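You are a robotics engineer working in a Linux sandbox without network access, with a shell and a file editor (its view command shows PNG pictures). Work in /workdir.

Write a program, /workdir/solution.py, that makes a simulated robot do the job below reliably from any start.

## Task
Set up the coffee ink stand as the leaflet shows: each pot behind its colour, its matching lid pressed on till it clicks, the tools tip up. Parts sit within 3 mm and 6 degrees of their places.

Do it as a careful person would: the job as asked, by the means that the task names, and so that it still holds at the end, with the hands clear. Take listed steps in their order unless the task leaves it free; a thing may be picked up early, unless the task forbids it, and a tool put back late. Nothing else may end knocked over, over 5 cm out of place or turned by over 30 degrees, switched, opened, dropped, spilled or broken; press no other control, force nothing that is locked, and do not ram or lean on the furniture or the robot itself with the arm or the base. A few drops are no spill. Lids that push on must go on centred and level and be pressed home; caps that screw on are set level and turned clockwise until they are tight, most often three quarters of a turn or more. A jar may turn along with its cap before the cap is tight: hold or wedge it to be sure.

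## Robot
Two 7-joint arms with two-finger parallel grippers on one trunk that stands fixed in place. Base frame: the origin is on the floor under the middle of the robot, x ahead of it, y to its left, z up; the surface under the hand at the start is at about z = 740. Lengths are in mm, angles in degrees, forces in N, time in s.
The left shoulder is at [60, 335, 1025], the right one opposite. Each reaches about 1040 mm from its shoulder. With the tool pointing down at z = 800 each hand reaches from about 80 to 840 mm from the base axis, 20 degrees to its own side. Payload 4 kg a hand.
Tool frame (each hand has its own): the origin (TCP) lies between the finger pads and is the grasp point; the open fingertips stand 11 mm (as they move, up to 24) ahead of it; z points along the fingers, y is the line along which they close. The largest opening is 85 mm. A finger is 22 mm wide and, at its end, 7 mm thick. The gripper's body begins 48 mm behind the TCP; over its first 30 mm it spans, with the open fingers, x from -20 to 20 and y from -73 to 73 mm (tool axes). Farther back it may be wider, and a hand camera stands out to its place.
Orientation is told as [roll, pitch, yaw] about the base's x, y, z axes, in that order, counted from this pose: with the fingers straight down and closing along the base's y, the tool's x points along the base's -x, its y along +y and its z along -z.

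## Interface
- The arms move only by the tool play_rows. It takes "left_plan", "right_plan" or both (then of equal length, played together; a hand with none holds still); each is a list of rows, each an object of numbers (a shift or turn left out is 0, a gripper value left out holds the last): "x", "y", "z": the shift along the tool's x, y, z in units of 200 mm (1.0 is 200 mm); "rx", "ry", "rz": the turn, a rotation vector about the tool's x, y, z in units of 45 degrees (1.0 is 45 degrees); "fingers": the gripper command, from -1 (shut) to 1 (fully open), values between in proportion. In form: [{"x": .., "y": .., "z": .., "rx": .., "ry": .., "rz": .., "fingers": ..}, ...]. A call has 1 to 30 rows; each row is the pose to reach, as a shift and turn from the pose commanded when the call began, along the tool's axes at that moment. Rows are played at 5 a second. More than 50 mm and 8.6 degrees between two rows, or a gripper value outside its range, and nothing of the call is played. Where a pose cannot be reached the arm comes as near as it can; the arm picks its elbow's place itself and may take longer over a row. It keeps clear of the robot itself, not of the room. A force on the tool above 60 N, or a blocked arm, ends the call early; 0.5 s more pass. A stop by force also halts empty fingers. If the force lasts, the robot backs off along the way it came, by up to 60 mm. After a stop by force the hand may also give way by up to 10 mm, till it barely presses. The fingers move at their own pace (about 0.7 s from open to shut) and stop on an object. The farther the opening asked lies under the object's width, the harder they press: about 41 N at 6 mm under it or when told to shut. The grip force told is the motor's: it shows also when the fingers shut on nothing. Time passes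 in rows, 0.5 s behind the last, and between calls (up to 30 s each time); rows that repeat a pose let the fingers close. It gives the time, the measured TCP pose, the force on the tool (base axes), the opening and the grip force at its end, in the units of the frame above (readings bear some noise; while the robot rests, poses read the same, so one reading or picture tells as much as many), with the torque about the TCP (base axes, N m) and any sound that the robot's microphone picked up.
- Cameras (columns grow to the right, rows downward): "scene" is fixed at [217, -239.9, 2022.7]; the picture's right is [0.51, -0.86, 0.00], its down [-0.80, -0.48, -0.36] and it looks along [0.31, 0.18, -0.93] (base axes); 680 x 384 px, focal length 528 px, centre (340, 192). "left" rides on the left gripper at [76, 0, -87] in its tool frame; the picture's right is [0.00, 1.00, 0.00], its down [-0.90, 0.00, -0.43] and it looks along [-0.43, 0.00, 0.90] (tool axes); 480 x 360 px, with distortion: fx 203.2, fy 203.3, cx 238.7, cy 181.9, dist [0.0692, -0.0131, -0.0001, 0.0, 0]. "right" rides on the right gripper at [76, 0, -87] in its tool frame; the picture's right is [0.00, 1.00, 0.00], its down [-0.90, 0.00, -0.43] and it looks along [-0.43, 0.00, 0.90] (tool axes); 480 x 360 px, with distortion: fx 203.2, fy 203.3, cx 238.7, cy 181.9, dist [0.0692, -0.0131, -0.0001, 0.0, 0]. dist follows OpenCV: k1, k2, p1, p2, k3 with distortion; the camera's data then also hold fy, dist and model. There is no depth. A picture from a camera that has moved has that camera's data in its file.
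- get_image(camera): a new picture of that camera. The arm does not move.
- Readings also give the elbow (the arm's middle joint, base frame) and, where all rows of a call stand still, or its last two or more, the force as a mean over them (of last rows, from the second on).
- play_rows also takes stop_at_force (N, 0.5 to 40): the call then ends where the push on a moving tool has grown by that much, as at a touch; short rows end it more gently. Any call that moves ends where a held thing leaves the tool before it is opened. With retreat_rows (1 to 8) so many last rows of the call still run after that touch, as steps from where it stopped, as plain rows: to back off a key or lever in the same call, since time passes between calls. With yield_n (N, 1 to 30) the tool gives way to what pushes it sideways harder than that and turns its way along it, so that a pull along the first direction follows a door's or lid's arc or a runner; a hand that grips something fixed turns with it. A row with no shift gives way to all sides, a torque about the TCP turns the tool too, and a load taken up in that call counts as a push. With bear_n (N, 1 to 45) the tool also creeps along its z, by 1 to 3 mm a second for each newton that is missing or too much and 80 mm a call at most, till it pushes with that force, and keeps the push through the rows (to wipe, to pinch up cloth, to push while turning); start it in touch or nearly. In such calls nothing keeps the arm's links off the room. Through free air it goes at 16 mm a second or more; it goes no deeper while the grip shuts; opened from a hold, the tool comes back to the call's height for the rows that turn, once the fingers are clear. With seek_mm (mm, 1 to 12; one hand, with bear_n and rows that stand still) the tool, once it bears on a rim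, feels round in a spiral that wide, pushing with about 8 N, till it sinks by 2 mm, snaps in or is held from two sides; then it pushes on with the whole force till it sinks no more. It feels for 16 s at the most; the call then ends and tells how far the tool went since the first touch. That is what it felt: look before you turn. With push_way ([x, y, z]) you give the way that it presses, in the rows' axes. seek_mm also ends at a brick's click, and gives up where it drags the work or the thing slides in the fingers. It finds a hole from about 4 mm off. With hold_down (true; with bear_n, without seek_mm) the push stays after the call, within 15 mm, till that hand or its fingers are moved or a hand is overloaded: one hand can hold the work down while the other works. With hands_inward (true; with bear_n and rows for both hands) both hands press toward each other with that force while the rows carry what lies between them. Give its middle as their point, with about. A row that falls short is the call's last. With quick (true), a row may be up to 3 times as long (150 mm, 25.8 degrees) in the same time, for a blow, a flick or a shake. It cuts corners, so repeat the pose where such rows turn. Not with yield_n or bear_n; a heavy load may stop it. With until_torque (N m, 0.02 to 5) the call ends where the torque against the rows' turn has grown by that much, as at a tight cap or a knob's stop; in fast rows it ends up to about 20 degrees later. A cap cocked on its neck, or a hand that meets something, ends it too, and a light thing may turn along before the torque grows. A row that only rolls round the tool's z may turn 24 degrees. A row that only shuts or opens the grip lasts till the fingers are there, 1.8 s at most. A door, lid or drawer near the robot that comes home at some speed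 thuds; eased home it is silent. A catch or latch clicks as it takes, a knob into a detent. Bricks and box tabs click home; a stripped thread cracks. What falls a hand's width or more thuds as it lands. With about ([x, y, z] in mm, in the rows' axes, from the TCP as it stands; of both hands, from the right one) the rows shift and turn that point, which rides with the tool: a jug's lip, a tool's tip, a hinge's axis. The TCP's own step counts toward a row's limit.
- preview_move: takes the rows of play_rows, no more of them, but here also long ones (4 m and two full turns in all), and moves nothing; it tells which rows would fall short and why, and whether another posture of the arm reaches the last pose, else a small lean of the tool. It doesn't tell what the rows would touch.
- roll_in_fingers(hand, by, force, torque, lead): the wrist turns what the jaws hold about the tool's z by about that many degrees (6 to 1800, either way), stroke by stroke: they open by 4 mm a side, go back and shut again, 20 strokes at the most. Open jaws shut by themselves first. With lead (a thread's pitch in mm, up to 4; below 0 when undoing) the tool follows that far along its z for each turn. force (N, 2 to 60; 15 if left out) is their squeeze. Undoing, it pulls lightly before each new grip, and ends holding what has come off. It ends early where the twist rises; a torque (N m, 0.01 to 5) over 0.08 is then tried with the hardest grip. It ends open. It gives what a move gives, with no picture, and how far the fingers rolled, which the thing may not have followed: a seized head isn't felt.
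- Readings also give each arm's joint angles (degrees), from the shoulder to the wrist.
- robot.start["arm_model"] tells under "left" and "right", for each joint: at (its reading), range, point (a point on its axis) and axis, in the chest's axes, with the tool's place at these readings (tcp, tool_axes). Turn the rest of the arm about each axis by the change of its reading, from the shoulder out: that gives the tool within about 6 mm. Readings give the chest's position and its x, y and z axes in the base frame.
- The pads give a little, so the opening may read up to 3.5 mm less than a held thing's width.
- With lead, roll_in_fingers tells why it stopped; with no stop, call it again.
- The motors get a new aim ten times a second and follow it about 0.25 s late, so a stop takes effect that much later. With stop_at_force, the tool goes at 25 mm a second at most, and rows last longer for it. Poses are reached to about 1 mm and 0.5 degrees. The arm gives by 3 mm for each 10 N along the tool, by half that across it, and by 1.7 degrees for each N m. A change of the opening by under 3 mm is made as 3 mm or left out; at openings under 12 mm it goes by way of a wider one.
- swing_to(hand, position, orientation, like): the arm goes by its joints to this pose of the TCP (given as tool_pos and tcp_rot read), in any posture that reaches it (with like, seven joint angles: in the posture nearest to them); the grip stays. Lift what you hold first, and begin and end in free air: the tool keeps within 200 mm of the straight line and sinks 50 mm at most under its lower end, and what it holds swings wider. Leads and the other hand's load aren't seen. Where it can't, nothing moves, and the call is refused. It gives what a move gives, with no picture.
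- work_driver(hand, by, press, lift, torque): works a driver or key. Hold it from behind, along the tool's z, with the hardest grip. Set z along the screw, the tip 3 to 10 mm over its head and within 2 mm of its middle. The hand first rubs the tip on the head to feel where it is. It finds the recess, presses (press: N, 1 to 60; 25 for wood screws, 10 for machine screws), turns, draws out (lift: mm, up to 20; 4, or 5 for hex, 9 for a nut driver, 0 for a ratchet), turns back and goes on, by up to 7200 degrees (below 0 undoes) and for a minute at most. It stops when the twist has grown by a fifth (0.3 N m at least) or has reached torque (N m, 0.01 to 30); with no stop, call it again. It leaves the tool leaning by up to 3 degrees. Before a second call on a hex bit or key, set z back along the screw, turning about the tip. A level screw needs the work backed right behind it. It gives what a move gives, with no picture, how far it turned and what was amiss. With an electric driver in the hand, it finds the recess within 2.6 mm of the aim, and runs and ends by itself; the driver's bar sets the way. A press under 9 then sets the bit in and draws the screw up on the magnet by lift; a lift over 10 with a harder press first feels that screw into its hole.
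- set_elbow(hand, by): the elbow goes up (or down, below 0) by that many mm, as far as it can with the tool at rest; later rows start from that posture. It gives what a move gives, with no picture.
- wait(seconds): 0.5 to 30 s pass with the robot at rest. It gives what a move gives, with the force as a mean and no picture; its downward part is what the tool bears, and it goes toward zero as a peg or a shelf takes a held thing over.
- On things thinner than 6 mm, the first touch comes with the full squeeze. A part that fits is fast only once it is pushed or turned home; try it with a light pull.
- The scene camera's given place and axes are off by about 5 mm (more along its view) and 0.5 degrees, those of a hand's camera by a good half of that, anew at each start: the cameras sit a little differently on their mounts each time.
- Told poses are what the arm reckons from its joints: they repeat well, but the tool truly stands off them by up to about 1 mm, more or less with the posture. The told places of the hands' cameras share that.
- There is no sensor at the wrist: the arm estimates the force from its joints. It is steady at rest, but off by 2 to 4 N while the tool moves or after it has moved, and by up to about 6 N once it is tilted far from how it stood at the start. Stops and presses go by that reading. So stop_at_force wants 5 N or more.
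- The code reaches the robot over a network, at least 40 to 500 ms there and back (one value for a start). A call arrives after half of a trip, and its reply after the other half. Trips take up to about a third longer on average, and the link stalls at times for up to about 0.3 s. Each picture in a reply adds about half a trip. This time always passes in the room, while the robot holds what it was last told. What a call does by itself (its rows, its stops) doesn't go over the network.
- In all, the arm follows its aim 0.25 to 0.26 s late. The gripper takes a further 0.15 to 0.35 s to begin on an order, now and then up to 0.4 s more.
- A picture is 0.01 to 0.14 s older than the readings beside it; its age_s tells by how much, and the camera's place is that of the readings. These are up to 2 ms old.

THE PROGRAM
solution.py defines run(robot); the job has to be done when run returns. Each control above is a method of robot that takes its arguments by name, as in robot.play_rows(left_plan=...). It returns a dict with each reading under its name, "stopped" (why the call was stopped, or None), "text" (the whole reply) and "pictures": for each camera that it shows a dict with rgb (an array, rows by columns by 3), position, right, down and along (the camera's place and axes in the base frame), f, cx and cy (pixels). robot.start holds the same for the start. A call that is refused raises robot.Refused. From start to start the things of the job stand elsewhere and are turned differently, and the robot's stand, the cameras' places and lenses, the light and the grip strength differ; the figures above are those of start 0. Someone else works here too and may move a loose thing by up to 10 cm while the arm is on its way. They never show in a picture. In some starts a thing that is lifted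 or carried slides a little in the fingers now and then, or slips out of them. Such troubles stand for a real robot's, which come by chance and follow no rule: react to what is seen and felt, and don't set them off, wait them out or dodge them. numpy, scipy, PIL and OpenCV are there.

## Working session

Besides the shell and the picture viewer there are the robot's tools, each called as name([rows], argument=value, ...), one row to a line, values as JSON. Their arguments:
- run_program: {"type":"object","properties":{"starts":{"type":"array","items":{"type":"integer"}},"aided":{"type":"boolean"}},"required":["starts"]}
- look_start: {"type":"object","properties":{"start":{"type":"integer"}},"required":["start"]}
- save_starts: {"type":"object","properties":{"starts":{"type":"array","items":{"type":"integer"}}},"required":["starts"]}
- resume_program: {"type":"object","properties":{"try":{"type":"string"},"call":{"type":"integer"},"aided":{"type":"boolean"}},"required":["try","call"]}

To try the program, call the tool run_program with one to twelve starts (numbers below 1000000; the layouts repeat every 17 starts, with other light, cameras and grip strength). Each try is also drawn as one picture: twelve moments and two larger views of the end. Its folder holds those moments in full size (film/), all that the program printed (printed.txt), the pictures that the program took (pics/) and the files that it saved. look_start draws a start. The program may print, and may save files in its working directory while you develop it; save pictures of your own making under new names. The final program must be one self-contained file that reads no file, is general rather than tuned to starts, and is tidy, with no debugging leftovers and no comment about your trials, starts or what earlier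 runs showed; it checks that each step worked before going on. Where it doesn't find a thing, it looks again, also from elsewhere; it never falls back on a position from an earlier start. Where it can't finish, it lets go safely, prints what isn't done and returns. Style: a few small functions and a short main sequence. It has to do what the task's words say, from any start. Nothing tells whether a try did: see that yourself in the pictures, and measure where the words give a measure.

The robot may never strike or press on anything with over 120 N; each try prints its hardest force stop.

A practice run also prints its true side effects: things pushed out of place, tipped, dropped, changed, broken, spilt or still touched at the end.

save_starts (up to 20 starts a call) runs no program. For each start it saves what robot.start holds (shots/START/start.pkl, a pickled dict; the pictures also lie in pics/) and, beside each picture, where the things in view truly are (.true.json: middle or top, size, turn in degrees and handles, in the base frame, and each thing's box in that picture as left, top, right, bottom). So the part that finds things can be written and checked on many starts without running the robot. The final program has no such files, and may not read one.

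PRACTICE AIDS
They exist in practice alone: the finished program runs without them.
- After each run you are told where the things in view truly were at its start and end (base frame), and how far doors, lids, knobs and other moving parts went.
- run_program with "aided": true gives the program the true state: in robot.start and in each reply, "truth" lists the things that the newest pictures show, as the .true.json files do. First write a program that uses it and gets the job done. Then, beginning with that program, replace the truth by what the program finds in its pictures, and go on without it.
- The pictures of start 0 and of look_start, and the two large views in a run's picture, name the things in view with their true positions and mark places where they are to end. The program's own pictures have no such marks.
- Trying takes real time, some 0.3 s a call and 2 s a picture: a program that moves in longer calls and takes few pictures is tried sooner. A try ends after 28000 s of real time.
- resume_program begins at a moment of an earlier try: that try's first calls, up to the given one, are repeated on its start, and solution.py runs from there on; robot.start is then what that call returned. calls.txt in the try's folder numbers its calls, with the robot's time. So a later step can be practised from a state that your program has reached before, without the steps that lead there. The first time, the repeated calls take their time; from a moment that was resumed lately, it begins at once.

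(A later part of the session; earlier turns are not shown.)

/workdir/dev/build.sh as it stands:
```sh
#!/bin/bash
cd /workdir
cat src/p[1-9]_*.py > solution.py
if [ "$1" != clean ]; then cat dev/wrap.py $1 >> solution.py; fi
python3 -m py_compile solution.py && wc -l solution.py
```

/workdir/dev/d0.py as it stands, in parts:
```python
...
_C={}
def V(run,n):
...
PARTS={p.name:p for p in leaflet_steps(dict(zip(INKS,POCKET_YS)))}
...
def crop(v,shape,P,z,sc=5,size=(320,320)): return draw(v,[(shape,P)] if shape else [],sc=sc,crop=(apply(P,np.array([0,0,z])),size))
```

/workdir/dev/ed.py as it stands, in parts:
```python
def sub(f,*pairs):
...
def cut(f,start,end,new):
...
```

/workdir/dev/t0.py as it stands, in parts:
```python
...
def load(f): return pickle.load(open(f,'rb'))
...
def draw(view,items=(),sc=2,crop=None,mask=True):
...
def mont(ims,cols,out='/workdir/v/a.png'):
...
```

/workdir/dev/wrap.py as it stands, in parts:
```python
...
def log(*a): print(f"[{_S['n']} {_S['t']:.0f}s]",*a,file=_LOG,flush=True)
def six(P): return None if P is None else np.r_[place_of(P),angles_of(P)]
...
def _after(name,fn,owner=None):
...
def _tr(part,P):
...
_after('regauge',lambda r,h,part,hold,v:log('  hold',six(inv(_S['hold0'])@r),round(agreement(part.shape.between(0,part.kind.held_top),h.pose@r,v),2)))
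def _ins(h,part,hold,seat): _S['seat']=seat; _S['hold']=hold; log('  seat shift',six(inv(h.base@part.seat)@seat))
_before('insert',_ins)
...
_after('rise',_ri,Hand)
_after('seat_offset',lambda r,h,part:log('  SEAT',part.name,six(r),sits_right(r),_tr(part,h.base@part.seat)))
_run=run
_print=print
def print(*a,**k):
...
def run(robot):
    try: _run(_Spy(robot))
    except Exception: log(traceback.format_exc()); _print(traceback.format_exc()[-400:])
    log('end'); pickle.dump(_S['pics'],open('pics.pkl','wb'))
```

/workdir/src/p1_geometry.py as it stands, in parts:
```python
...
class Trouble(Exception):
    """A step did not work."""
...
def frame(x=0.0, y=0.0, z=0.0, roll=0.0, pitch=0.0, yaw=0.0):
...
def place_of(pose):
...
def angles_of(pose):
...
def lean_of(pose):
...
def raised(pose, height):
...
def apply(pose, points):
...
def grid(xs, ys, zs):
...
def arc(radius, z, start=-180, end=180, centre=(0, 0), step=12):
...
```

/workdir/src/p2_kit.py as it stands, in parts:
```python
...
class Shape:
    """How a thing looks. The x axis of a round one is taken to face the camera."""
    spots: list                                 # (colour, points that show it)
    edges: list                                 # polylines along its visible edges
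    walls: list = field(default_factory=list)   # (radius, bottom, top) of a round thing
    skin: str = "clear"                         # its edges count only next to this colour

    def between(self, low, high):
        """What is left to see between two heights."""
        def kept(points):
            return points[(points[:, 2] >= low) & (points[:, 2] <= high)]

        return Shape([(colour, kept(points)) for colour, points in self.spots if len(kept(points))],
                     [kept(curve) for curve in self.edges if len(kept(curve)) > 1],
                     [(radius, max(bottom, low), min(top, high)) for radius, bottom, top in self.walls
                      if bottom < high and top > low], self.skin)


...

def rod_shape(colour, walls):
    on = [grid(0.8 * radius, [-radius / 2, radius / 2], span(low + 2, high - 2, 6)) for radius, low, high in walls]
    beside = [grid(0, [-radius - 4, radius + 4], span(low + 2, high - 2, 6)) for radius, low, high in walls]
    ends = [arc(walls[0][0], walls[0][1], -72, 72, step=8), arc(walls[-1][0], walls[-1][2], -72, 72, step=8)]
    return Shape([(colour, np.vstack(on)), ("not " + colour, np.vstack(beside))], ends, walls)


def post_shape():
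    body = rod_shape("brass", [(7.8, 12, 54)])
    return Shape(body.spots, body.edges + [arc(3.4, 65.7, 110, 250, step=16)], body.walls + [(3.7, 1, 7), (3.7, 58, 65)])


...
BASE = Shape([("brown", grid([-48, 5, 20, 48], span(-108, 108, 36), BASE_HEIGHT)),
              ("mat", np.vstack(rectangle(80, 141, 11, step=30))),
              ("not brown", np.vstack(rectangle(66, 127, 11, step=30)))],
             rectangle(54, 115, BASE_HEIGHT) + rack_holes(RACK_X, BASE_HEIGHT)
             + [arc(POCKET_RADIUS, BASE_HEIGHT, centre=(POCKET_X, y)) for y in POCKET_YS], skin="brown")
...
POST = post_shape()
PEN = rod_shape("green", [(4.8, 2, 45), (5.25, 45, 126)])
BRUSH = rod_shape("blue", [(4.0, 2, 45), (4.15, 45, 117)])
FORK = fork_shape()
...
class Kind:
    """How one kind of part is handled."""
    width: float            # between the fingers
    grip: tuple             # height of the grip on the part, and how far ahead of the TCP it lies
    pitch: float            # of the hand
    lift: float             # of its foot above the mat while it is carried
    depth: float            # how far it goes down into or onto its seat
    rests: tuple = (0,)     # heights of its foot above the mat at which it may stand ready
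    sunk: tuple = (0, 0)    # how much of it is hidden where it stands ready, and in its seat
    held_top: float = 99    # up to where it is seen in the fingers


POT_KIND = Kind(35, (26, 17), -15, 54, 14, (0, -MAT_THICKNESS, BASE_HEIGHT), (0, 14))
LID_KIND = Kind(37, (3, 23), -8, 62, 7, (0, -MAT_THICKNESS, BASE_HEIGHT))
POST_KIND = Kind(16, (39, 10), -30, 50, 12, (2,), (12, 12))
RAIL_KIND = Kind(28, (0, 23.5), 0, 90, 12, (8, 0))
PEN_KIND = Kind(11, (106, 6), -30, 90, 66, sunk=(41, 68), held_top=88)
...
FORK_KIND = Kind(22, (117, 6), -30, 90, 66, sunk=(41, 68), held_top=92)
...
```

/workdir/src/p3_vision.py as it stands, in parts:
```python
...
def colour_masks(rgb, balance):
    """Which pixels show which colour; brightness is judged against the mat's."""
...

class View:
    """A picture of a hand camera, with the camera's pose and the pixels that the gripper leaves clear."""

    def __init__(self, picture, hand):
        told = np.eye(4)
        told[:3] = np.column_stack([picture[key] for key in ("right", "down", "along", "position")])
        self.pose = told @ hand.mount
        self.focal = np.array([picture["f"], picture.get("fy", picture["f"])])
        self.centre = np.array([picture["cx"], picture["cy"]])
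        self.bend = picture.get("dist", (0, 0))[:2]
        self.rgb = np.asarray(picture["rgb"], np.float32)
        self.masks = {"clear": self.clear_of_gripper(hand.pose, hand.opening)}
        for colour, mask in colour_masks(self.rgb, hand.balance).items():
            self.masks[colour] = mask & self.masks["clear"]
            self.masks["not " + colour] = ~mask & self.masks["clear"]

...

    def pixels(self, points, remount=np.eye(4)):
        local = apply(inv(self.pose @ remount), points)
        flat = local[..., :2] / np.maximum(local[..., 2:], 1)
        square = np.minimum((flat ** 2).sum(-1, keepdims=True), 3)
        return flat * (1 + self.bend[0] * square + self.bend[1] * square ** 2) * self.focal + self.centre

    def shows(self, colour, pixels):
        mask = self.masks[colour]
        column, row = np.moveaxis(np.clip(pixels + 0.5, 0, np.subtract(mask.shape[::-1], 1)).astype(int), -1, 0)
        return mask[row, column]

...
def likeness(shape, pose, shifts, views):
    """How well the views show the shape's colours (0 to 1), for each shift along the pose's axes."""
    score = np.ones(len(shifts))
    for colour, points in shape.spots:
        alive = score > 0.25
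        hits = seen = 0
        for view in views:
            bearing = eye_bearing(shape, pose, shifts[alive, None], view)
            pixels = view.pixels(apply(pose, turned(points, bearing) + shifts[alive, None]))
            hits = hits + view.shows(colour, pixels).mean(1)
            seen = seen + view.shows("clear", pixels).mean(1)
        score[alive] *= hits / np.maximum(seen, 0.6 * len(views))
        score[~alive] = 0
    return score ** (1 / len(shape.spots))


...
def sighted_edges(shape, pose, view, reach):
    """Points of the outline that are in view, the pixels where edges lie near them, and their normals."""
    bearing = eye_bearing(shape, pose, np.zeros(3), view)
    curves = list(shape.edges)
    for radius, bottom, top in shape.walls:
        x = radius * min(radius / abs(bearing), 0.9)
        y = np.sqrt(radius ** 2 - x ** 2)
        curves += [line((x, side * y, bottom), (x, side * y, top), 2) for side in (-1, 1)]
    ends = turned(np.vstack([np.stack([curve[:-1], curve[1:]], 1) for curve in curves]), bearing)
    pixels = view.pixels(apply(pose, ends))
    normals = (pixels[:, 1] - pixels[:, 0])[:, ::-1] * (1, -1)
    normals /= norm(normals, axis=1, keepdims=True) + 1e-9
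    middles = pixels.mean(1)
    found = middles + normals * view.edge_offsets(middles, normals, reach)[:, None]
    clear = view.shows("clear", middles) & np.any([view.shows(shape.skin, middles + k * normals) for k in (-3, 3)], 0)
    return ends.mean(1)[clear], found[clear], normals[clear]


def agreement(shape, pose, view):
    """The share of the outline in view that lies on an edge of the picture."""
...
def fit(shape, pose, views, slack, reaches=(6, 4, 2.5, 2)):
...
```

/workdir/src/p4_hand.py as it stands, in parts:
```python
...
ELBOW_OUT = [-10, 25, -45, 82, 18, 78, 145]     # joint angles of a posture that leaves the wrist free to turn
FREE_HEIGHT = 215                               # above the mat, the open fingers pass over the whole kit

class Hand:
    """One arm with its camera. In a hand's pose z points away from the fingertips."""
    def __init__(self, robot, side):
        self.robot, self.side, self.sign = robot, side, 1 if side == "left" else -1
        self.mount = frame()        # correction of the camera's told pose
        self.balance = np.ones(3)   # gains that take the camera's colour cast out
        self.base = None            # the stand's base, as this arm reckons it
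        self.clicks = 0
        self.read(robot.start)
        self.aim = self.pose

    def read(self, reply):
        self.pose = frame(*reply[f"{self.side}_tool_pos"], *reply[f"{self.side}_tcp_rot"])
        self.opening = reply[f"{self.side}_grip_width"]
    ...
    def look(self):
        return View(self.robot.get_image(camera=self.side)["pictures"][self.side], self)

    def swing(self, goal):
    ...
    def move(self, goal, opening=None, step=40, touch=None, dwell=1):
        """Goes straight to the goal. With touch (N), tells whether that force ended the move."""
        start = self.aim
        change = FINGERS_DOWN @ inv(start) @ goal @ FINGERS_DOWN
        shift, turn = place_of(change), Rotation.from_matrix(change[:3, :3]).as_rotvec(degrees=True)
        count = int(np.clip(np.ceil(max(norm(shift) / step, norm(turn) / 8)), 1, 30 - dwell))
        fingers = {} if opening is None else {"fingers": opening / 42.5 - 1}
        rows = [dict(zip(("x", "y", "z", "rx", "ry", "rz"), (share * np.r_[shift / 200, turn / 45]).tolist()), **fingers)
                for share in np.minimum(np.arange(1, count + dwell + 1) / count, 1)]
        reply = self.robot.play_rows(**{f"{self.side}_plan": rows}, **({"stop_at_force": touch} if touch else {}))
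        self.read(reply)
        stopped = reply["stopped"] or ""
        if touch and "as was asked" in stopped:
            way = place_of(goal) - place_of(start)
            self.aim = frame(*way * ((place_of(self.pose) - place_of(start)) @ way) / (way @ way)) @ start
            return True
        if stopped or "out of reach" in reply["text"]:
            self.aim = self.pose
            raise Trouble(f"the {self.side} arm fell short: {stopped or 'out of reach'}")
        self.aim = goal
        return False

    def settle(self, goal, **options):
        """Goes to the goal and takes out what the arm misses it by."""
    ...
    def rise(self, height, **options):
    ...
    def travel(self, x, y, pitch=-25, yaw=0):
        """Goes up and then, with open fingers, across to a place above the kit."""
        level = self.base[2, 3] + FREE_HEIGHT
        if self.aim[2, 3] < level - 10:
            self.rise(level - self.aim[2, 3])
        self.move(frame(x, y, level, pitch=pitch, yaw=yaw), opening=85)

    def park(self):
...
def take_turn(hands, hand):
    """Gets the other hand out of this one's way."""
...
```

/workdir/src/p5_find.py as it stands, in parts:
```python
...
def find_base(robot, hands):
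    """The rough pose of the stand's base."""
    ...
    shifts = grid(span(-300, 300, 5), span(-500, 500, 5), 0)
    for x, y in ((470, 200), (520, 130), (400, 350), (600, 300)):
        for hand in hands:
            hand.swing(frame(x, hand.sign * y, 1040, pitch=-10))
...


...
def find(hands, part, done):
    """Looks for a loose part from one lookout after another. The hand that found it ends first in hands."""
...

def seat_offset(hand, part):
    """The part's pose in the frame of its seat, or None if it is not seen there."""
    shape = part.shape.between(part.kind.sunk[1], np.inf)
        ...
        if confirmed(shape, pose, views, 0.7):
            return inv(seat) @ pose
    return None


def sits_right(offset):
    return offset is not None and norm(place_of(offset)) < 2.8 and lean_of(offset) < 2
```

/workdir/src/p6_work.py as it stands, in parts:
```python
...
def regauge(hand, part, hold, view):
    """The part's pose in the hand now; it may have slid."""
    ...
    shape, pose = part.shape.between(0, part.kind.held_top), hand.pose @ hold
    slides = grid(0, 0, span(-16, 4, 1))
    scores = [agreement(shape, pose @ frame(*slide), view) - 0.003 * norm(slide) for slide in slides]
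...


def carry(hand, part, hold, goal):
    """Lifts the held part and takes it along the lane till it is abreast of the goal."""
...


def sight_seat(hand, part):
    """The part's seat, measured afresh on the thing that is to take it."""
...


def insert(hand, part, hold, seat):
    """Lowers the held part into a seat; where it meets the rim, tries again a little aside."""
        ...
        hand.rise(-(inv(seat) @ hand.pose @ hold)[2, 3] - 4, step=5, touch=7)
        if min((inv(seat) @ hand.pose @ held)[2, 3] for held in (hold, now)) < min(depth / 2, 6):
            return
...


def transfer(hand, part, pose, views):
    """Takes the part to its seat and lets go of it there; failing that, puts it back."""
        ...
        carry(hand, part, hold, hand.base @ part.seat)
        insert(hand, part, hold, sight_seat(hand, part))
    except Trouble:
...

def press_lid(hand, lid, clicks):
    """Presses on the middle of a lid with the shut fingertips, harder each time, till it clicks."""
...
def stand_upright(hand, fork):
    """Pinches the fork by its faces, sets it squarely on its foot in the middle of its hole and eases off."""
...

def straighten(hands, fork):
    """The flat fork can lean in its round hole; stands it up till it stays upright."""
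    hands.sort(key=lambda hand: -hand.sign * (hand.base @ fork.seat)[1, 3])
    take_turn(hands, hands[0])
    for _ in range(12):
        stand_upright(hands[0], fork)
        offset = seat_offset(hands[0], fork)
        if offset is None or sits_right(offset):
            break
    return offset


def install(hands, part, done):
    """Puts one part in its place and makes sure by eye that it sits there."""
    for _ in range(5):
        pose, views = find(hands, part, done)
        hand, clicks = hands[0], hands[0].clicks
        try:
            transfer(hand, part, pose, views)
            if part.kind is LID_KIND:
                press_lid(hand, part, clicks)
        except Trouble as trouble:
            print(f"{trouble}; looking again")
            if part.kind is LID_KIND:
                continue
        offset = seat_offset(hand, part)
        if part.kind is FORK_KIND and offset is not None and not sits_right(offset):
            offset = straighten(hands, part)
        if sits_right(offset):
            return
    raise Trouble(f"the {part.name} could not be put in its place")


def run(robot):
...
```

```bash
cd /workdir; cat > dev/x1.py <<'EOF'
def _run(robot):
    np.set_printoptions(precision=2)
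    h=Hand(robot,'left')
    pic=robot.start['pictures']['left']; C=inv(h.pose)@View(pic,h).pose
    h.swing(frame(470,200,1040,pitch=-10))
    def st(tag):
        P=h.look().pose@inv(C)
        log(tag.ljust(10),'err',place_of(h.pose)-place_of(h.aim),'to goal',(place_of(h.pose)-place_of(G))[:2],'rot',angles_of(h.pose)-angles_of(G),'drift',place_of(P)-place_of(h.pose))
    for x,y in((540,80),(600,-60)):
        G=frame(x,y,950,pitch=-15)
        h.move(frame(40,0,26)@G); h.move(raised(G,26),step=25); st('over')
        h.move(G,step=15); st('down')
        for k in range(2):
            h.move(frame(*(place_of(G)-place_of(h.pose))*[1,1,0])@h.aim); st('corr')
        for k in range(2): h.rise(-4,step=5,touch=7); st('d4')
        for k in range(3):
            h.move(frame(*(place_of(G)-place_of(h.pose))[:2],-3)@h.aim); st('corr+d3')
        h.rise(-14,step=5,touch=7); st('d14')
EOF
dev/build.sh dev/x1.py
```

```text
869 solution.py
```

run_program(starts=[1], aided=true)

```text
start 1: the program ran to its end; ended at 24 s after 34 calls; force stops 0; side effects: none; picture: runs/014_start1/film.png
truly, at the start (base frame, mm): pale coffee ink pot middle [615.0, 270.0, 768.0], turned -90.0 degrees; light coffee ink pot middle [549.0, 190.0, 768.0], turned 165.0 degrees; strong coffee ink pot middle [535.0, 270.0, 768.0], turned -90.0 degrees; dark coffee ink pot middle [630.0, 209.0, 768.0], turned -56.0 degrees; rail post middle [695.0, 180.0, 784.0], turned -90.0 degrees; rail post middle [695.0, 120.0, 784.0], turned -90.0 degrees; tool rail middle [760.0, 150.0, 762.0], turned -90.0 degrees; inking fork middle [695.0, -190.0, 825.0], turned -90.0 degrees; wash brush middle [695.0, -120.0, 828.0], turned -90.0 degrees; dip pen middle [695.0,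 -60.0, 826.0], turned -90.0 degrees; pot lid middle [535.0, -270.0, 755.0], turned -90.0 degrees; pot lid middle [615.0, -270.0, 755.0], turned -90.0 degrees; pot lid middle [615.0, -190.0, 755.0], turned -90.0 degrees; pot lid middle [535.0, -190.0, 755.0], turned -90.0 degrees; ink stand base middle [565.0, 0.0, 760.0], turned -90.0 degrees; ink stand project board middle [635.0, 0.0, 764.0], turned -90.0 degrees
truly, at the end (base frame, mm): pale coffee ink pot middle [615.0, 270.0, 768.0], turned -90.0 degrees; light coffee ink pot middle [549.0, 190.0, 768.0], turned 165.0 degrees; strong coffee ink pot middle [535.0, 270.0, 768.0], turned -90.0 degrees; dark coffee ink pot middle [630.0, 209.0, 768.0], turned -56.0 degrees; rail post middle [695.0, 180.0, 784.0], turned -90.0 degrees; rail post middle [695.0, 120.0, 784.0], turned -90.0 degrees; tool rail middle [760.0, 150.0, 762.0], turned -90.0 degrees; inking fork middle [695.0, -190.0, 825.0], turned -90.0 degrees; wash brush middle [695.0, -120.0, 828.0], turned -90.0 degrees; dip pen middle [695.0, -60.0, 826.0], turned -90.0 degrees; pot lid middle [535.0, -270.0, 755.0], turned -90.0 degrees; pot lid middle [615.0, -270.0, 755.0], turned -90.0 degrees; pot lid middle [615.0, -190.0, 755.0], turned -90.0 degrees; pot lid middle [535.0, -190.0, 755.0], turned -90.0 degrees; ink stand base middle [565.0, 0.0, 760.0], turned -90.0 degrees; ink stand project board middle [635.0, 0.0, 764.0], turned -90.0 degrees
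py", line 808, in new
    r=old(*a,**k); fn(r,*a,**k); return r
  File "solution.py", line 432, in rise
    return self.move(raised(self.aim, height), **options)
           ~~~~~~~~~^^^^^^^^^^^^^^^^^^^^^^^^^^^^^^^^^^^^^
  File "solution.py", line 417, in move
    raise Trouble(f"the {self.side} arm fell short: {stopped or 'out of reach'}")
<run_path>.Trouble: the left arm fell short: out of reach
```

```bash
cd /workdir; cat runs/014_start1/log.txt | tr -s ' '
```

```text
[4 5s] over err [0. 0.4 0.1] to goal [0. 0.4] rot [-0.1 0. 0.1] drift [ 0.12 -0.28 -0.08]
[6 6s] down err [-0.3 -0.1 -0.3] to goal [-0.3 -0.1] rot [0. 0. 0.1] drift [ 0.47 0.01 -0.05]
[8 7s] corr err [-0.4 -0.2 -0.1] to goal [-0.1 -0.1] rot [-0.1 0. 0.1] drift [ 0.28 0.02 -0.14]
[10 8s] corr err [-0.5 -0.3 -0.1] to goal [-0.1 -0.1] rot [-0.1 0. 0.1] drift [ 0.28 0.01 -0.14]
[11 9s] down 7 False [540.3 79.9 945.9] F [1.3, -0.9, -0.6]
[12 9s] d4 err [-0.1 -0.3 -0.1] to goal [ 0.3 -0.1] rot [-0.1 0. 0.1] drift [-0.02 -0.09 -0.24]
[13 10s] down 7 False [540.2 79.8 942. ] F [1.3, -0.8, -0.3]
[14 10s] d4 err [-0.2 -0.4 0. ] to goal [ 0.2 -0.2] rot [-0.1 0. 0.1] drift [ 0.04 0.2 -0.3 ]
[16 11s] corr+d3 err [ 0.3 0.2 -0.1] to goal [0.5 0.6] rot [-0.1 0. 0.1] drift [-0.05 0.33 0.01]
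[18 12s] corr+d3 err [-0.4 0.1 -0.1] to goal [-0.7 -0.1] rot [-0.1 0. 0.1] drift [ 0.06 -0.2 0.13]
[20 14s] corr+d3 err [-0.1 -0.2 0. ] to goal [ 0.3 -0.3] rot [-0.1 0. 0.1] drift [-0.04 0.17 0.23]
[21 15s] down 7 False [540.4 79.8 918.7] F [2.4, 0.3, 0.2]
[22 15s] d14 err [ 0. -0.1 -0.3] to goal [ 0.4 -0.2] rot [-0.1 0. 0.1] drift [ 0.06 0.21 -0.09]
[25 18s] over err [10.3 10.4 -4.7] to goal [10.3 10.4] rot [-0.2 4.8 2.4] drift [-0.17 -0.03 -0.17]
[27 19s] down err [5. 8.2 4.1] to goal [5. 8.2] rot [-1.3 6.9 1.9] drift [-0.6 0.52 -0.96]
[29 20s] corr err [12.3 10.6 5.5] to goal [7.3 2.4] rot [-2.4 6.3 1.9] drift [ 0.07 0.19 -0.2 ]
[31 22s] corr err [15.2 12.7 4.9] to goal [2.9 2.1] rot [-2.8 7. 2.1] drift [-0.1 -0.09 -0.13]
[32 23s] down 7 False [600.7 -58. 952.5] F [31.1, 6.2, 8.4]
[33 23s] d4 err [13. 12.6 6.5] to goal [0.7 2. ] rot [-3. 7.5 2. ] drift [-0.12 -0.18 -0.25]
[34 24s] msg left [600.5, -58.4, 951.6] ['left hand out of reach, approached as far as the arm can: row 1 (row 1: the arm would meet the other arm; short by 4.0 mm and 0.0 degrees)']
[34 24s] Traceback (most recent call last):
 File "solution.py", line 849, in run
 try: _run(_Spy(robot))
 ~~~~^^^^^^^^^^^^^
 File "solution.py", line 866, in _run
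 for k in range(2): h.rise(-4,step=5,touch=7); st('d4')
 ~~~~~~^^^^^^^^^^^^^^^^^^^
 File "solution.py", line 808, in new
 r=old(*a,**k); fn(r,*a,**k); return r
 File "solution.py", line 432, in rise
 return self.move(raised(self.aim, height), **options)
 ~~~~~~~~~^^^^^^^^^^^^^^^^^^^^^^^^^^^^^^^^^^^^^
 File "solution.py", line 417, in move
 raise Trouble(f"the {self.side} arm fell short: {stopped or 'out of reach'}")
<run_path>.Trouble: the left arm fell short: out of reach

[34 24s] end
```

```bash
cd /workdir/dev; cat > d1.py <<'EOF'
exec(open('d0.py').read())
ims=[]
for run,ns,name in (('013_start8',(560,562),'pen'),('013_start14',(564,566),'brush')):
    vs=[V(run,n) for n in ns]; p=PARTS[name]; B=vs[0].e['base']
    B2=fit(BASE,B,vs,[2,2,1,0,0,.5],(4,3,2)); print(six(inv(B)@B2))
    ims+=[crop(v,p.shape.between(68,999),B2@p.seat,115,sc=3.5,size=(300,400)) for v in vs]
run='013_start14'; V(run,3); ns=[n for n,e in _C[run].items() if e['part']=='rail' and e['opening']<35]
for n in ns[2:5:2]:
    v=V(run,n); ims.append(cv2.resize(draw(v,[(BASE,v.e['base'])],sc=2)[:,180:720],(300,400),interpolation=cv2.INTER_AREA))
mont(ims,6)
EOF
python3 d1.py
```

```text
[ 0.1   0.11 -0.2   0.    0.   -0.09]
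[ 0.3   0.79 -0.78  0.    0.   -0.13]
```

View /workdir/v/a.png

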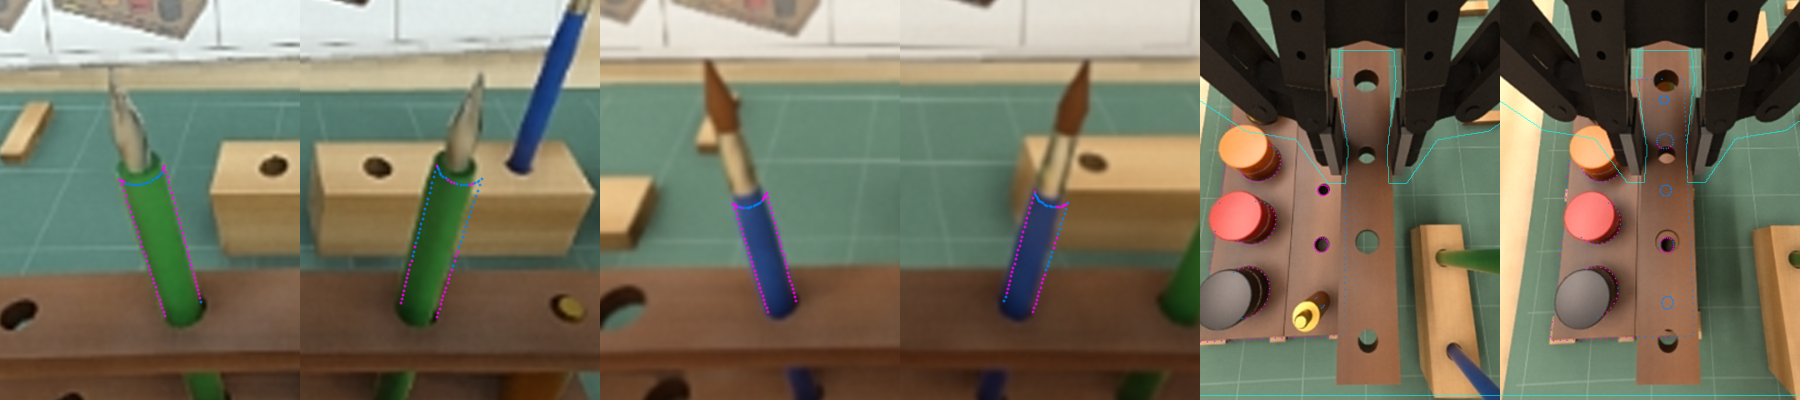

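```bash
cd /workdir/dev && python3 - <<'EOF'
from ed import *
sub('p2_kit.py','def rod_shape(colour, walls):','def rod_shape(colour, walls, top_radius):','arc(walls[-1][0], walls[-1][2], -72','arc(top_radius, walls[-1][2], -72',
 '[(7.8, 12, 54)])','[(7.8, 12, 54)], 7.8)','45, 126)])','45, 126)], 3.1)','45, 117)])','45, 117)], 3.2)',
 '''    held_top: float = 99    # up to where it is seen in the fingers
''','''    held_top: float = 99    # up to where it is seen in the fingers

    @property
    def stuck_above(self):
        """Higher than this over its seat, the part rests on a rim."""
        return max(3, self.depth / 10)
''')
cut('p3_vision.py','        self.masks = {"clear"','    def pixels','''        self.clear = np.zeros(self.rgb.shape[:2], np.uint8)
        self.clear[4:-45, 4:-4] = 1
        self.hide_gripper(hand)
        self.masks = colour_masks(self.rgb, hand.balance)
        self.masks.update({"not " + colour: ~mask for colour, mask in self.masks.items()}, anything=self.clear > 0)

    def hide(self, points, margin=0):
        hull = cv2.convexHull(self.pixels(points).astype(np.int32))
        cv2.fillConvexPoly(self.clear, hull, 0)
        cv2.polylines(self.clear, [hull], True, 0, 1 + 2 * margin)

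    def hide_gripper(self, hand):
        gap = hand.opening / 2
        tip = 32.5 - np.sqrt(57.15 ** 2 - (gap - 5) ** 2)
        finger = [(12, gap - 1, tip - 1), (12, gap + 9, tip - 1), (12, gap + 18, tip + 45), (12, gap - 1, tip + 70)]
        links = [(19, gap, tip + 42), (14, gap + 34, tip + 40), (19, 2, 85), (14, 90, 80)]
        for corners in (finger, links):
            for side in (-1, 1):
                self.hide(apply(hand.pose, np.vstack([np.multiply(corners, (face, side, 1)) for face in (-1, 1)])))

''')
sub('p3_vision.py','return mask[row, column]','return mask[row, column] & (self.clear[row, column] > 0)','view.shows("clear", pixels)','view.shows("anything", pixels)','view.shows("clear", middles)','view.shows("anything", middles)')
sub('p2_kit.py','skin: str = "clear"   ','skin: str = "anything"')
sub('p3_vision.py','''        told = np.eye(4)
        told[:3] = np.column_stack([picture[key] for key in ("right", "down", "along", "position")])
        self.pose = told @ hand.mount
''','''        self.pose = camera_pose(picture) @ hand.mount
''','class View:','''def camera_pose(picture):
    pose = np.eye(4)
    pose[:3] = np.column_stack([picture[key] for key in ("right", "down", "along", "position")])
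    return pose


class View:''')
sub('p4_hand.py','''        self.read(robot.start)
        self.aim = self.pose
''','''        self.read(robot.start)
        self.aim = self.pose
        self.eye = inv(self.pose) @ camera_pose(robot.start["pictures"][side])
        self.shoulder = np.add(robot.start["chest position"], (60, self.sign * 335, 0))
''','''        return View(self.robot.get_image(camera=self.side)["pictures"][self.side], self)
''','''        picture = self.robot.get_image(camera=self.side)["pictures"][self.side]
        self.pose = camera_pose(picture) @ inv(self.eye)
        return View(picture, self)
''','''        if stopped or "out of reach" in reply["text"]:
            self.aim = self.pose
            raise Trouble(f"the {self.side} arm fell short: {stopped or 'out of reach'}")
        self.aim = goal
''','''        if stopped or "out of reach" in reply["text"]:
            self.aim = self.pose
            raise Trouble(f"the {self.side} arm fell short: {stopped.split(';')[0] or 'out of reach'}")
        self.aim = goal
        if norm(place_of(goal) - place_of(self.pose)) > 6 and norm(shift) > 6:
            raise Trouble(f"the {self.side} arm is held up")
''','''        self.move(frame(x, y, level, pitch=pitch, yaw=yaw), opening=85)
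''','''        self.move(self.within_reach(frame(x, y, level, pitch=pitch, yaw=yaw)), opening=85)

    def within_reach(self, goal):
        """The goal, drawn towards the shoulder at its height as far as the arm's length calls for."""
        wrist = apply(goal, np.array([0, 0, HAND_LENGTH])) - self.shoulder
        spare = np.sqrt(ARM_LENGTH ** 2 - wrist[2] ** 2) / norm(wrist[:2]) - 1
        return frame(*wrist[:2] * min(spare, 0)) @ goal
''','FREE_HEIGHT = 215 ','HAND_LENGTH, ARM_LENGTH = 310, 715              # from the wrist to the TCP, and at most to the shoulder\nFREE_HEIGHT = 215 ')
sub('p5_find.py','(520, 130)','(530, 180)','''def seat_offset(hand, part):
    """The part's pose in the frame of its seat, or None if it is not seen there."""''','''def inspect(hand, part):
    """Looks at a part's seat. Tells whether the part sits right and, if it is there at all, its sighting."""''',
'''            return inv(seat) @ pose
    return None


def sits_right(offset):
    return offset is not None and norm(place_of(offset)) < 2.8 and lean_of(offset) < 2
''','''            return sits_right(part, inv(seat) @ pose), (pose, views)
    return False, None


def sits_right(part, offset):
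    return norm(offset[:2, 3]) < 2.3 and abs(offset[2, 3]) < part.kind.stuck_above and lean_of(offset) < 2
''')
cut('p6_work.py','    slides = grid(0','def carry','''    slack = [0.3, 0.7, 2, 0, 0, 0] if shape.walls else [0.7, 0.5, 2, 0.5, 0, 0.5]
    fits = {slide: fit(shape, pose @ frame(z=-slide), [view], slack, (4, 3, 2)) for slide in range(0, 19, 3)}

    def merit(slide):
        colours = likeness(shape, fits[slide], np.zeros((1, 3)), [view])[0]
        return agreement(shape, fits[slide], view) + 0.3 * colours - 0.003 * slide

    return inv(hand.pose) @ fits[max(fits, key=merit)]


''')
cut('p6_work.py','def sight_seat','def insert','''def sight_seat(hand, part, hold):
    """The part's seat, measured afresh on the thing that is to take it."""
    view = hand.look()
    view.hide(apply(hand.pose @ regauge(hand, part, hold, view), np.vstack(part.shape.edges)), margin=8)
    shape = part.onto.shape
    slack = [1.5, 1.5, 0, 0, 0, 0] if shape.walls else [1.5, 1.5, 0.5, 0, 0, 0.5]
    return fit(shape, hand.base @ part.onto.seat, [view], slack, (5, 3, 2, 2)) @ inv(part.onto.seat) @ part.seat


''')
sub('p6_work.py','sight_seat(hand, part))','sight_seat(hand, part, hold))','< min(depth / 2, 6):','< part.kind.stuck_above:')
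cut('p6_work.py','def straighten','def run','''def straighten(hands, fork):
    """The flat fork can lean in its round hole; stands it up till it stays upright."""
    hands.sort(key=lambda hand: -hand.sign * (hand.base @ fork.seat)[1, 3])
    take_turn(hands, hands[0])
    for _ in range(12):
        stand_upright(hands[0], fork)
        right, sighting = inspect(hands[0], fork)
        if right or not sighting:
            break
    return right, sighting


def install(hands, part, done):
    """Puts one part in its place and makes sure by eye that it sits there."""
    sighting = None
    for _ in range(5):
        pose, views = sighting or find(hands, part, done)
        hand, clicks = hands[0], hands[0].clicks
        try:
            transfer(hand, part, pose, views)
            if part.kind is LID_KIND:
                press_lid(hand, part, clicks)
        except Trouble as trouble:
            print(f"{part.name}: {trouble}; looking again")
        right, sighting = inspect(hand, part)
        if part.kind is FORK_KIND and sighting and not right:
            right, sighting = straighten(hands, part)
        if right and (part.kind is not LID_KIND or hand.clicks > clicks):
            return
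    raise Trouble(f"the {part.name} could not be put in its place")


''')
sub('dev/wrap.py',"_after('seat_offset',lambda r,h,part:log('  SEAT',part.name,six(r),sits_right(r),_tr(part,h.base@part.seat)))",
"_after('sits_right',lambda r,part,o:_S.__setitem__('off',o))\n_after('inspect',lambda r,h,part:log('  SEAT',part.name,six(_S['off']) if r[1] else None,r[0],_tr(part,h.base@part.seat)))",
"_print(traceback.format_exc()[-400:])","_print(traceback.format_exc()[-100:])",
"def _ins(h,part,hold,seat): _S['seat']=seat;","def _ins(h,part,hold,seat): _S['pics'][max(_S['pics'])].update(seat=seat,hold=hold); _S['seat']=seat;")
EOF
./build.sh; python3 -c "
import pickle; print([k for k in pickle.load(open('../shots/0/start.pkl','rb')) if 'chest' in k])"
```

```text
881 solution.py
['chest position', 'chest axes']
```

run_program(starts=[1,3,4,6,7,9], aided=true)

```text
start 1: the program ran to its end; ended at 454 s after 407 calls; force stops 0; side effects: none; picture: runs/015_start1/film.png
truly, at the start (base frame, mm): pale coffee ink pot middle [615.0, 270.0, 768.0], turned -90.0 degrees; light coffee ink pot middle [549.0, 190.0, 768.0], turned 165.0 degrees; strong coffee ink pot middle [535.0, 270.0, 768.0], turned -90.0 degrees; dark coffee ink pot middle [630.0, 209.0, 768.0], turned -56.0 degrees; rail post middle [695.0, 180.0, 784.0], turned -90.0 degrees; rail post middle [695.0, 120.0, 784.0], turned -90.0 degrees; tool rail middle [760.0, 150.0, 762.0], turned -90.0 degrees; inking fork middle [695.0, -190.0, 825.0], turned -90.0 degrees; wash brush middle [695.0, -120.0, 828.0], turned -90.0 degrees; dip pen middle [695.0, -60.0, 826.0], turned -90.0 degrees; pot lid middle [535.0, -270.0, 755.0], turned -90.0 degrees; pot lid middle [615.0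, -270.0, 755.0], turned -90.0 degrees; pot lid middle [615.0, -190.0, 755.0], turned -90.0 degrees; pot lid middle [535.0, -190.0, 755.0], turned -90.0 degrees; ink stand base middle [565.0, 0.0, 760.0], turned -90.0 degrees; ink stand project board middle [635.0, 0.0, 764.0], turned -90.0 degrees
truly, at the end (base frame, mm): pale coffee ink pot middle [542.0, 83.0, 776.0], turned -90.0 degrees; light coffee ink pot middle [542.0, 28.0, 776.0], turned 165.0 degrees; strong coffee ink pot middle [542.0, -28.0, 776.0], turned -90.0 degrees; dark coffee ink pot middle [542.0, -83.0, 776.0], turned -60.0 degrees; rail post middle [695.0, 180.0, 784.0], turned -90.0 degrees; rail post middle [695.0, 120.0, 784.0], turned -90.0 degrees; tool rail middle [760.0, 150.0, 762.0], turned -90.0 degrees; inking fork middle [695.0, -190.0, 825.0], turned -90.0 degrees; wash brush middle [695.0, -120.0, 828.0], turned -90.0 degrees; dip pen middle [695.0, -60.0, 826.0], turned -90.0 degrees; pot lid middle [535.0, -270.0, 755.0], turned -90.0 degrees; pot lid middle [542.0, 28.0, 794.0], turned -90.0 degrees; pot lid middle [542.0, -28.0, 794.0], turned -90.0 degrees; pot lid middle [542.0, -82.0, 795.0], turned -89.0 degrees; ink stand base middle [566.0, 0.0, 760.0], turned -90.0 degrees; ink stand project board middle [635.0, 0.0, 764.0], turned -90.0 degrees
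yellow lid: the right arm is held up; looking again
yellow lid: the right arm is held up; looking again
yellow lid: the right arm is held up; looking again
yellow lid: the right arm is held up; looking again
yellow lid: something is in the right hand's way; looking again
e} could not be put in its place")
<run_path>.Trouble: the yellow lid could not be put in its place

start 3: the program ran to its end; ended at 885 s after 665 calls; force stops 0; side effects: none; picture: runs/015_start3/film.png
truly, at the start (base frame, mm): pale coffee ink pot middle [615.0, 120.0, 768.0], turned -90.0 degrees; light coffee ink pot middle [516.0, 54.0, 768.0], turned 113.0 degrees; strong coffee ink pot middle [535.0, 120.0, 768.0], turned -90.0 degrees; dark coffee ink pot middle [610.0, 54.0, 768.0], turned -118.0 degrees; rail post middle [695.0, 30.0, 784.0], turned -90.0 degrees; rail post middle [695.0, -30.0, 784.0], turned -90.0 degrees; tool rail middle [760.0, 0.0, 762.0], turned -90.0 degrees; inking fork middle [695.0, -340.0, 825.0], turned -90.0 degrees; wash brush middle [695.0, -270.0, 828.0], turned -90.0 degrees; dip pen middle [695.0, -210.0, 826.0], turned -90.0 degrees; pot lid middle [535.0, -420.0, 755.0], turned -90.0 degrees; pot lid middle [615.0, -420.0, 755.0], turned -90.0 degrees; pot lid middle [615.0, -340.0, 755.0], turned -90.0 degrees; pot lid middle [535.0, -340.0, 755.0], turned -90.0 degrees; ink stand base middle [565.0, -150.0, 760.0], turned -90.0 degrees; ink stand project board middle [635.0, -150.0, 764.0], turned -90.0 degrees
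truly, at the end (base frame, mm): pale coffee ink pot middle [542.0, -68.0, 776.0], turned -90.0 degrees; light coffee ink pot middle [542.0, -122.0, 776.0], turned 116.0 degrees; strong coffee ink pot middle [541.0, -178.0, 776.0], turned -91.0 degrees; dark coffee ink pot middle [541.0, -233.0, 776.0], turned -117.0 degrees; rail post middle [599.0, -58.0, 792.0], turned -75.0 degrees; rail post middle [599.0, -243.0, 792.0], turned -74.0 degrees; tool rail middle [599.0, -150.0, 818.0], turned -90.0 degrees; inking fork middle [695.0, -340.0, 825.0], turned -90.0 degrees; wash brush middle [695.0, -270.0, 828.0], turned -90.0 degrees; dip pen middle [628.0, -198.0, 812.0], turned -96.0 degrees; pot lid middle [542.0, -68.0, 794.0], turned -91.0 degrees; pot lid middle [542.0, -122.0, 794.0], turned -90.0 degrees; pot lid middle [541.0, -178.0, 794.0], turned -92.0 degrees; pot lid middle [541.0, -233.0, 794.0], turned -91.0 degrees; ink stand base middle [565.0, -150.0, 760.0], turned -90.0 degrees; ink stand project board middle [635.0, -150.0, 764.0], turned -90.0 degrees
orange pot: the orange pot is no longer where it was; looking again
right post: the left arm is held up; looking again
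 find
    raise Trouble(f"the {part.name} was not found")
<run_path>.Trouble: the pen was not found

start 4: the program ran to its end; ended at 876 s after 665 calls; force stops 0; side effects: none; picture: runs/015_start4/film.png
truly, at the start (base frame, mm): pale coffee ink pot middle [615.0, 270.0, 768.0], turned -90.0 degrees; light coffee ink pot middle [535.0, 190.0, 768.0], turned -90.0 degrees; strong coffee ink pot middle [535.0, 270.0, 768.0], turned -90.0 degrees; dark coffee ink pot middle [615.0, 190.0, 768.0], turned -90.0 degrees; rail post middle [695.0, 180.0, 784.0], turned -90.0 degrees; rail post middle [695.0, 120.0, 784.0], turned -90.0 degrees; tool rail middle [760.0, 150.0, 762.0], turned -90.0 degrees; inking fork middle [695.0, -190.0, 825.0], turned -90.0 degrees; wash brush middle [695.0, -120.0, 828.0], turned -90.0 degrees; dip pen middle [695.0, -60.0, 826.0], turned -90.0 degrees; pot lid middle [535.0, -270.0, 755.0], turned -90.0 degrees; pot lid middle [598.0, -263.0, 755.0], turned -87.0 degrees; pot lid middle [615.0, -190.0, 755.0], turned -90.0 degrees; pot lid middle [515.0, -177.0, 755.0], turned 127.0 degrees; ink stand base middle [565.0, 0.0, 760.0], turned -90.0 degrees; ink stand project board middle [635.0, 0.0, 764.0], turned -90.0 degrees
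truly, at the end (base frame, mm): pale coffee ink pot middle [542.0, 83.0, 776.0], turned -90.0 degrees; light coffee ink pot middle [542.0, 28.0, 776.0], turned -90.0 degrees; strong coffee ink pot middle [542.0, -28.0, 776.0], turned -90.0 degrees; dark coffee ink pot middle [542.0, -83.0, 776.0], turned -90.0 degrees; rail post middle [599.0, -92.0, 792.0], turned -90.0 degrees; rail post middle [600.0, 92.0, 792.0], turned -90.0 degrees; tool rail middle [600.0, 0.0, 818.0], turned -90.0 degrees; inking fork middle [601.0, 48.0, 833.0], turned -90.0 degrees; wash brush middle [600.0, 1.0, 836.0], turned -90.0 degrees; dip pen middle [600.0, -48.0, 834.0], turned -91.0 degrees; pot lid middle [542.0, 83.0, 794.0], turned -90.0 degrees; pot lid middle [542.0, 28.0, 794.0], turned -87.0 degrees; pot lid middle [542.0, -28.0, 795.0], turned -90.0 degrees; pot lid middle [542.0, -82.0, 795.0], turned 127.0 degrees; yellow t-shirt middle [669.0, -533.0, 774.0], its own corners (two of the hem, then the upper outer ends) [[738.0, -533.0, 742.0], [681.0, -533.0, 741.0], [641.0, -439.0, 741.0], [728.0, -615.0, 745.0]], the middle of its top edge [578.0, -527.0, 741.0], 21% lying open; ink stand base middle [566.0, 0.0, 760.0], turned -90.0 degrees
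orange lid: the right arm is held up; looking again

start 6: the program ran to its end; ended at 884 s after 728 calls; force stops 0; side effects: none; picture: runs/015_start6/film.png
truly, at the start (base frame, mm): pale coffee ink pot middle [615.0, 270.0, 768.0], turned -90.0 degrees; light coffee ink pot middle [535.0, 190.0, 768.0], turned -90.0 degrees; strong coffee ink pot middle [535.0, 270.0, 768.0], turned -90.0 degrees; dark coffee ink pot middle [615.0, 190.0, 768.0], turned -90.0 degrees; rail post middle [695.0, 180.0, 784.0], turned -90.0 degrees; rail post middle [695.0, 120.0, 784.0], turned -90.0 degrees; tool rail middle [760.0, 150.0, 762.0], turned -90.0 degrees; inking fork middle [695.0, -190.0, 825.0], turned -90.0 degrees; wash brush middle [695.0, -120.0, 828.0], turned -90.0 degrees; dip pen middle [695.0, -60.0, 826.0], turned -90.0 degrees; pot lid middle [535.0, -270.0, 755.0], turned -90.0 degrees; pot lid middle [615.0, -270.0, 755.0], turned -90.0 degrees; pot lid middle [596.0, -189.0, 755.0], turned 19.0 degrees; pot lid middle [535.0, -190.0, 755.0], turned -90.0 degrees; ink stand base middle [565.0, 0.0, 760.0], turned -90.0 degrees; ink stand project board middle [635.0, 0.0, 764.0], turned -90.0 degrees
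truly, at the end (base frame, mm): pale coffee ink pot middle [541.0, 82.0, 776.0], turned -92.0 degrees; light coffee ink pot middle [542.0, 28.0, 776.0], turned -90.0 degrees; strong coffee ink pot middle [542.0, -27.0, 776.0], turned -91.0 degrees; dark coffee ink pot middle [542.0, -82.0, 776.0], turned -90.0 degrees; rail post middle [600.0, 92.0, 792.0], turned -90.0 degrees; rail post middle [600.0, -92.0, 792.0], turned -90.0 degrees; tool rail middle [600.0, 0.0, 818.0], turned -90.0 degrees; inking fork middle [695.0, -190.0, 825.0], turned -90.0 degrees; wash brush middle [695.0, -120.0, 828.0], turned -90.0 degrees; dip pen middle [600.0, -49.0, 834.0], turned -91.0 degrees; pot lid middle [541.0, 82.0, 794.0], turned -90.0 degrees; pot lid middle [542.0, 28.0, 794.0], turned -90.0 degrees; pot lid middle [542.0, -27.0, 794.0], turned 19.0 degrees; pot lid middle [542.0, -82.0, 794.0], turned -90.0 degrees; ink stand base middle [566.0, 0.0, 760.0], turned -90.0 degrees; ink stand project board middle [635.0, 0.0, 764.0], turned -90.0 degrees
yellow pot: the yellow pot is no longer where it was; looking again
yellow lid: the right arm is held up; looking again
pen: the right arm is held up; looking again
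art.name} could not be put in its place")
<run_path>.Trouble: the pen could not be put in its place

start 7: the program ran to its end; ended at 164 s after 141 calls; force stops 0; side effects: none; picture: runs/015_start7/film.png
truly, at the start (base frame, mm): pale coffee ink pot middle [606.0, 186.0, 768.0], turned 179.0 degrees; light coffee ink pot middle [535.0, 90.0, 768.0], turned -90.0 degrees; strong coffee ink pot middle [535.0, 170.0, 768.0], turned -90.0 degrees; dark coffee ink pot middle [615.0, 90.0, 768.0], turned -90.0 degrees; rail post middle [695.0, 80.0, 784.0], turned -90.0 degrees; rail post middle [695.0, 20.0, 784.0], turned -90.0 degrees; tool rail middle [760.0, 50.0, 762.0], turned -90.0 degrees; inking fork middle [695.0, -290.0, 825.0], turned -90.0 degrees; wash brush middle [695.0, -220.0, 828.0], turned -90.0 degrees; dip pen middle [695.0, -160.0, 826.0], turned -90.0 degrees; pot lid middle [535.0, -370.0, 755.0], turned -90.0 degrees; pot lid middle [615.0, -370.0, 755.0], turned -90.0 degrees; pot lid middle [615.0, -290.0, 755.0], turned -90.0 degrees; pot lid middle [517.0, -309.0, 755.0], turned 120.0 degrees; ink stand base middle [565.0, -100.0, 760.0], turned -90.0 degrees; ink stand project board middle [635.0, -100.0, 764.0], turned -90.0 degrees
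truly, at the end (base frame, mm): pale coffee ink pot middle [606.0, 186.0, 768.0], turned 179.0 degrees; light coffee ink pot middle [535.0, 90.0, 768.0], turned -90.0 degrees; strong coffee ink pot middle [542.0, -128.0, 776.0], turned -90.0 degrees; dark coffee ink pot middle [542.0, -182.0, 776.0], turned -90.0 degrees; rail post middle [695.0, 80.0, 784.0], turned -90.0 degrees; rail post middle [695.0, 20.0, 784.0], turned -90.0 degrees; tool rail middle [760.0, 50.0, 762.0], turned -90.0 degrees; inking fork middle [695.0, -290.0, 825.0], turned -90.0 degrees; wash brush middle [695.0, -220.0, 828.0], turned -90.0 degrees; dip pen middle [695.0, -160.0, 826.0], turned -90.0 degrees; pot lid middle [535.0, -370.0, 755.0], turned -90.0 degrees; pot lid middle [615.0, -370.0, 755.0], turned -90.0 degrees; pot lid middle [615.0, -290.0, 755.0], turned -90.0 degrees; pot lid middle [517.0, -309.0, 755.0], turned 120.0 degrees; ink stand base middle [565.0, -100.0, 760.0], turned -90.0 degrees; ink stand project board middle [635.0, -100.0, 764.0], turned -90.0 degrees
   raise Trouble(f"the {part.name} was not found")
<run_path>.Trouble: the orange pot was not found

start 9: the program ran to its end; ended at 220 s after 156 calls; force stops 0; side effects: none; picture: runs/015_start9/film.png
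truly, at the start (base frame, mm): pale coffee ink pot middle [615.0, 170.0, 768.0], turned -90.0 degrees; light coffee ink pot middle [548.0, 78.0, 768.0], turned -92.0 degrees; strong coffee ink pot middle [535.0, 170.0, 768.0], turned -90.0 degrees; dark coffee ink pot middle [615.0, 90.0, 768.0], turned -90.0 degrees; rail post middle [695.0, 80.0, 784.0], turned -90.0 degrees; rail post middle [695.0, 20.0, 784.0], turned -90.0 degrees; tool rail middle [760.0, 50.0, 762.0], turned -90.0 degrees; inking fork middle [695.0, -290.0, 825.0], turned -90.0 degrees; wash brush middle [695.0, -220.0, 828.0], turned -90.0 degrees; dip pen middle [695.0, -160.0, 826.0], turned -90.0 degrees; pot lid middle [535.0, -370.0, 755.0], turned -90.0 degrees; pot lid middle [615.0, -370.0, 755.0], turned -90.0 degrees; pot lid middle [615.0, -290.0, 755.0], turned -90.0 degrees; pot lid middle [535.0, -290.0, 755.0], turned -90.0 degrees; ink stand base middle [565.0, -100.0, 760.0], turned -90.0 degrees; ink stand project board middle [635.0, -100.0, 764.0], turned -90.0 degrees
truly, at the end (base frame, mm): pale coffee ink pot middle [615.0, 170.0, 768.0], turned -90.0 degrees; light coffee ink pot middle [548.0, 78.0, 768.0], turned -92.0 degrees; strong coffee ink pot middle [541.0, -128.0, 776.0], turned -90.0 degrees; dark coffee ink pot middle [542.0, -182.0, 776.0], turned -90.0 degrees; rail post middle [695.0, 80.0, 784.0], turned -90.0 degrees; rail post middle [695.0, 20.0, 784.0], turned -90.0 degrees; tool rail middle [760.0, 50.0, 762.0], turned -90.0 degrees; inking fork middle [695.0, -290.0, 825.0], turned -90.0 degrees; wash brush middle [695.0, -220.0, 828.0], turned -90.0 degrees; dip pen middle [695.0, -160.0, 826.0], turned -90.0 degrees; pot lid middle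 [535.0, -370.0, 755.0], turned -90.0 degrees; pot lid middle [615.0, -370.0, 755.0], turned -90.0 degrees; pot lid middle [615.0, -290.0, 755.0], turned -90.0 degrees; pot lid middle [535.0, -290.0, 755.0], turned -90.0 degrees; ink stand base middle [565.0, -100.0, 760.0], turned -90.0 degrees; ink stand project board middle [635.0, -100.0, 764.0], turned -90.0 degrees
   raise Trouble(f"the {part.name} was not found")
<run_path>.Trouble: the orange pot was not found
```

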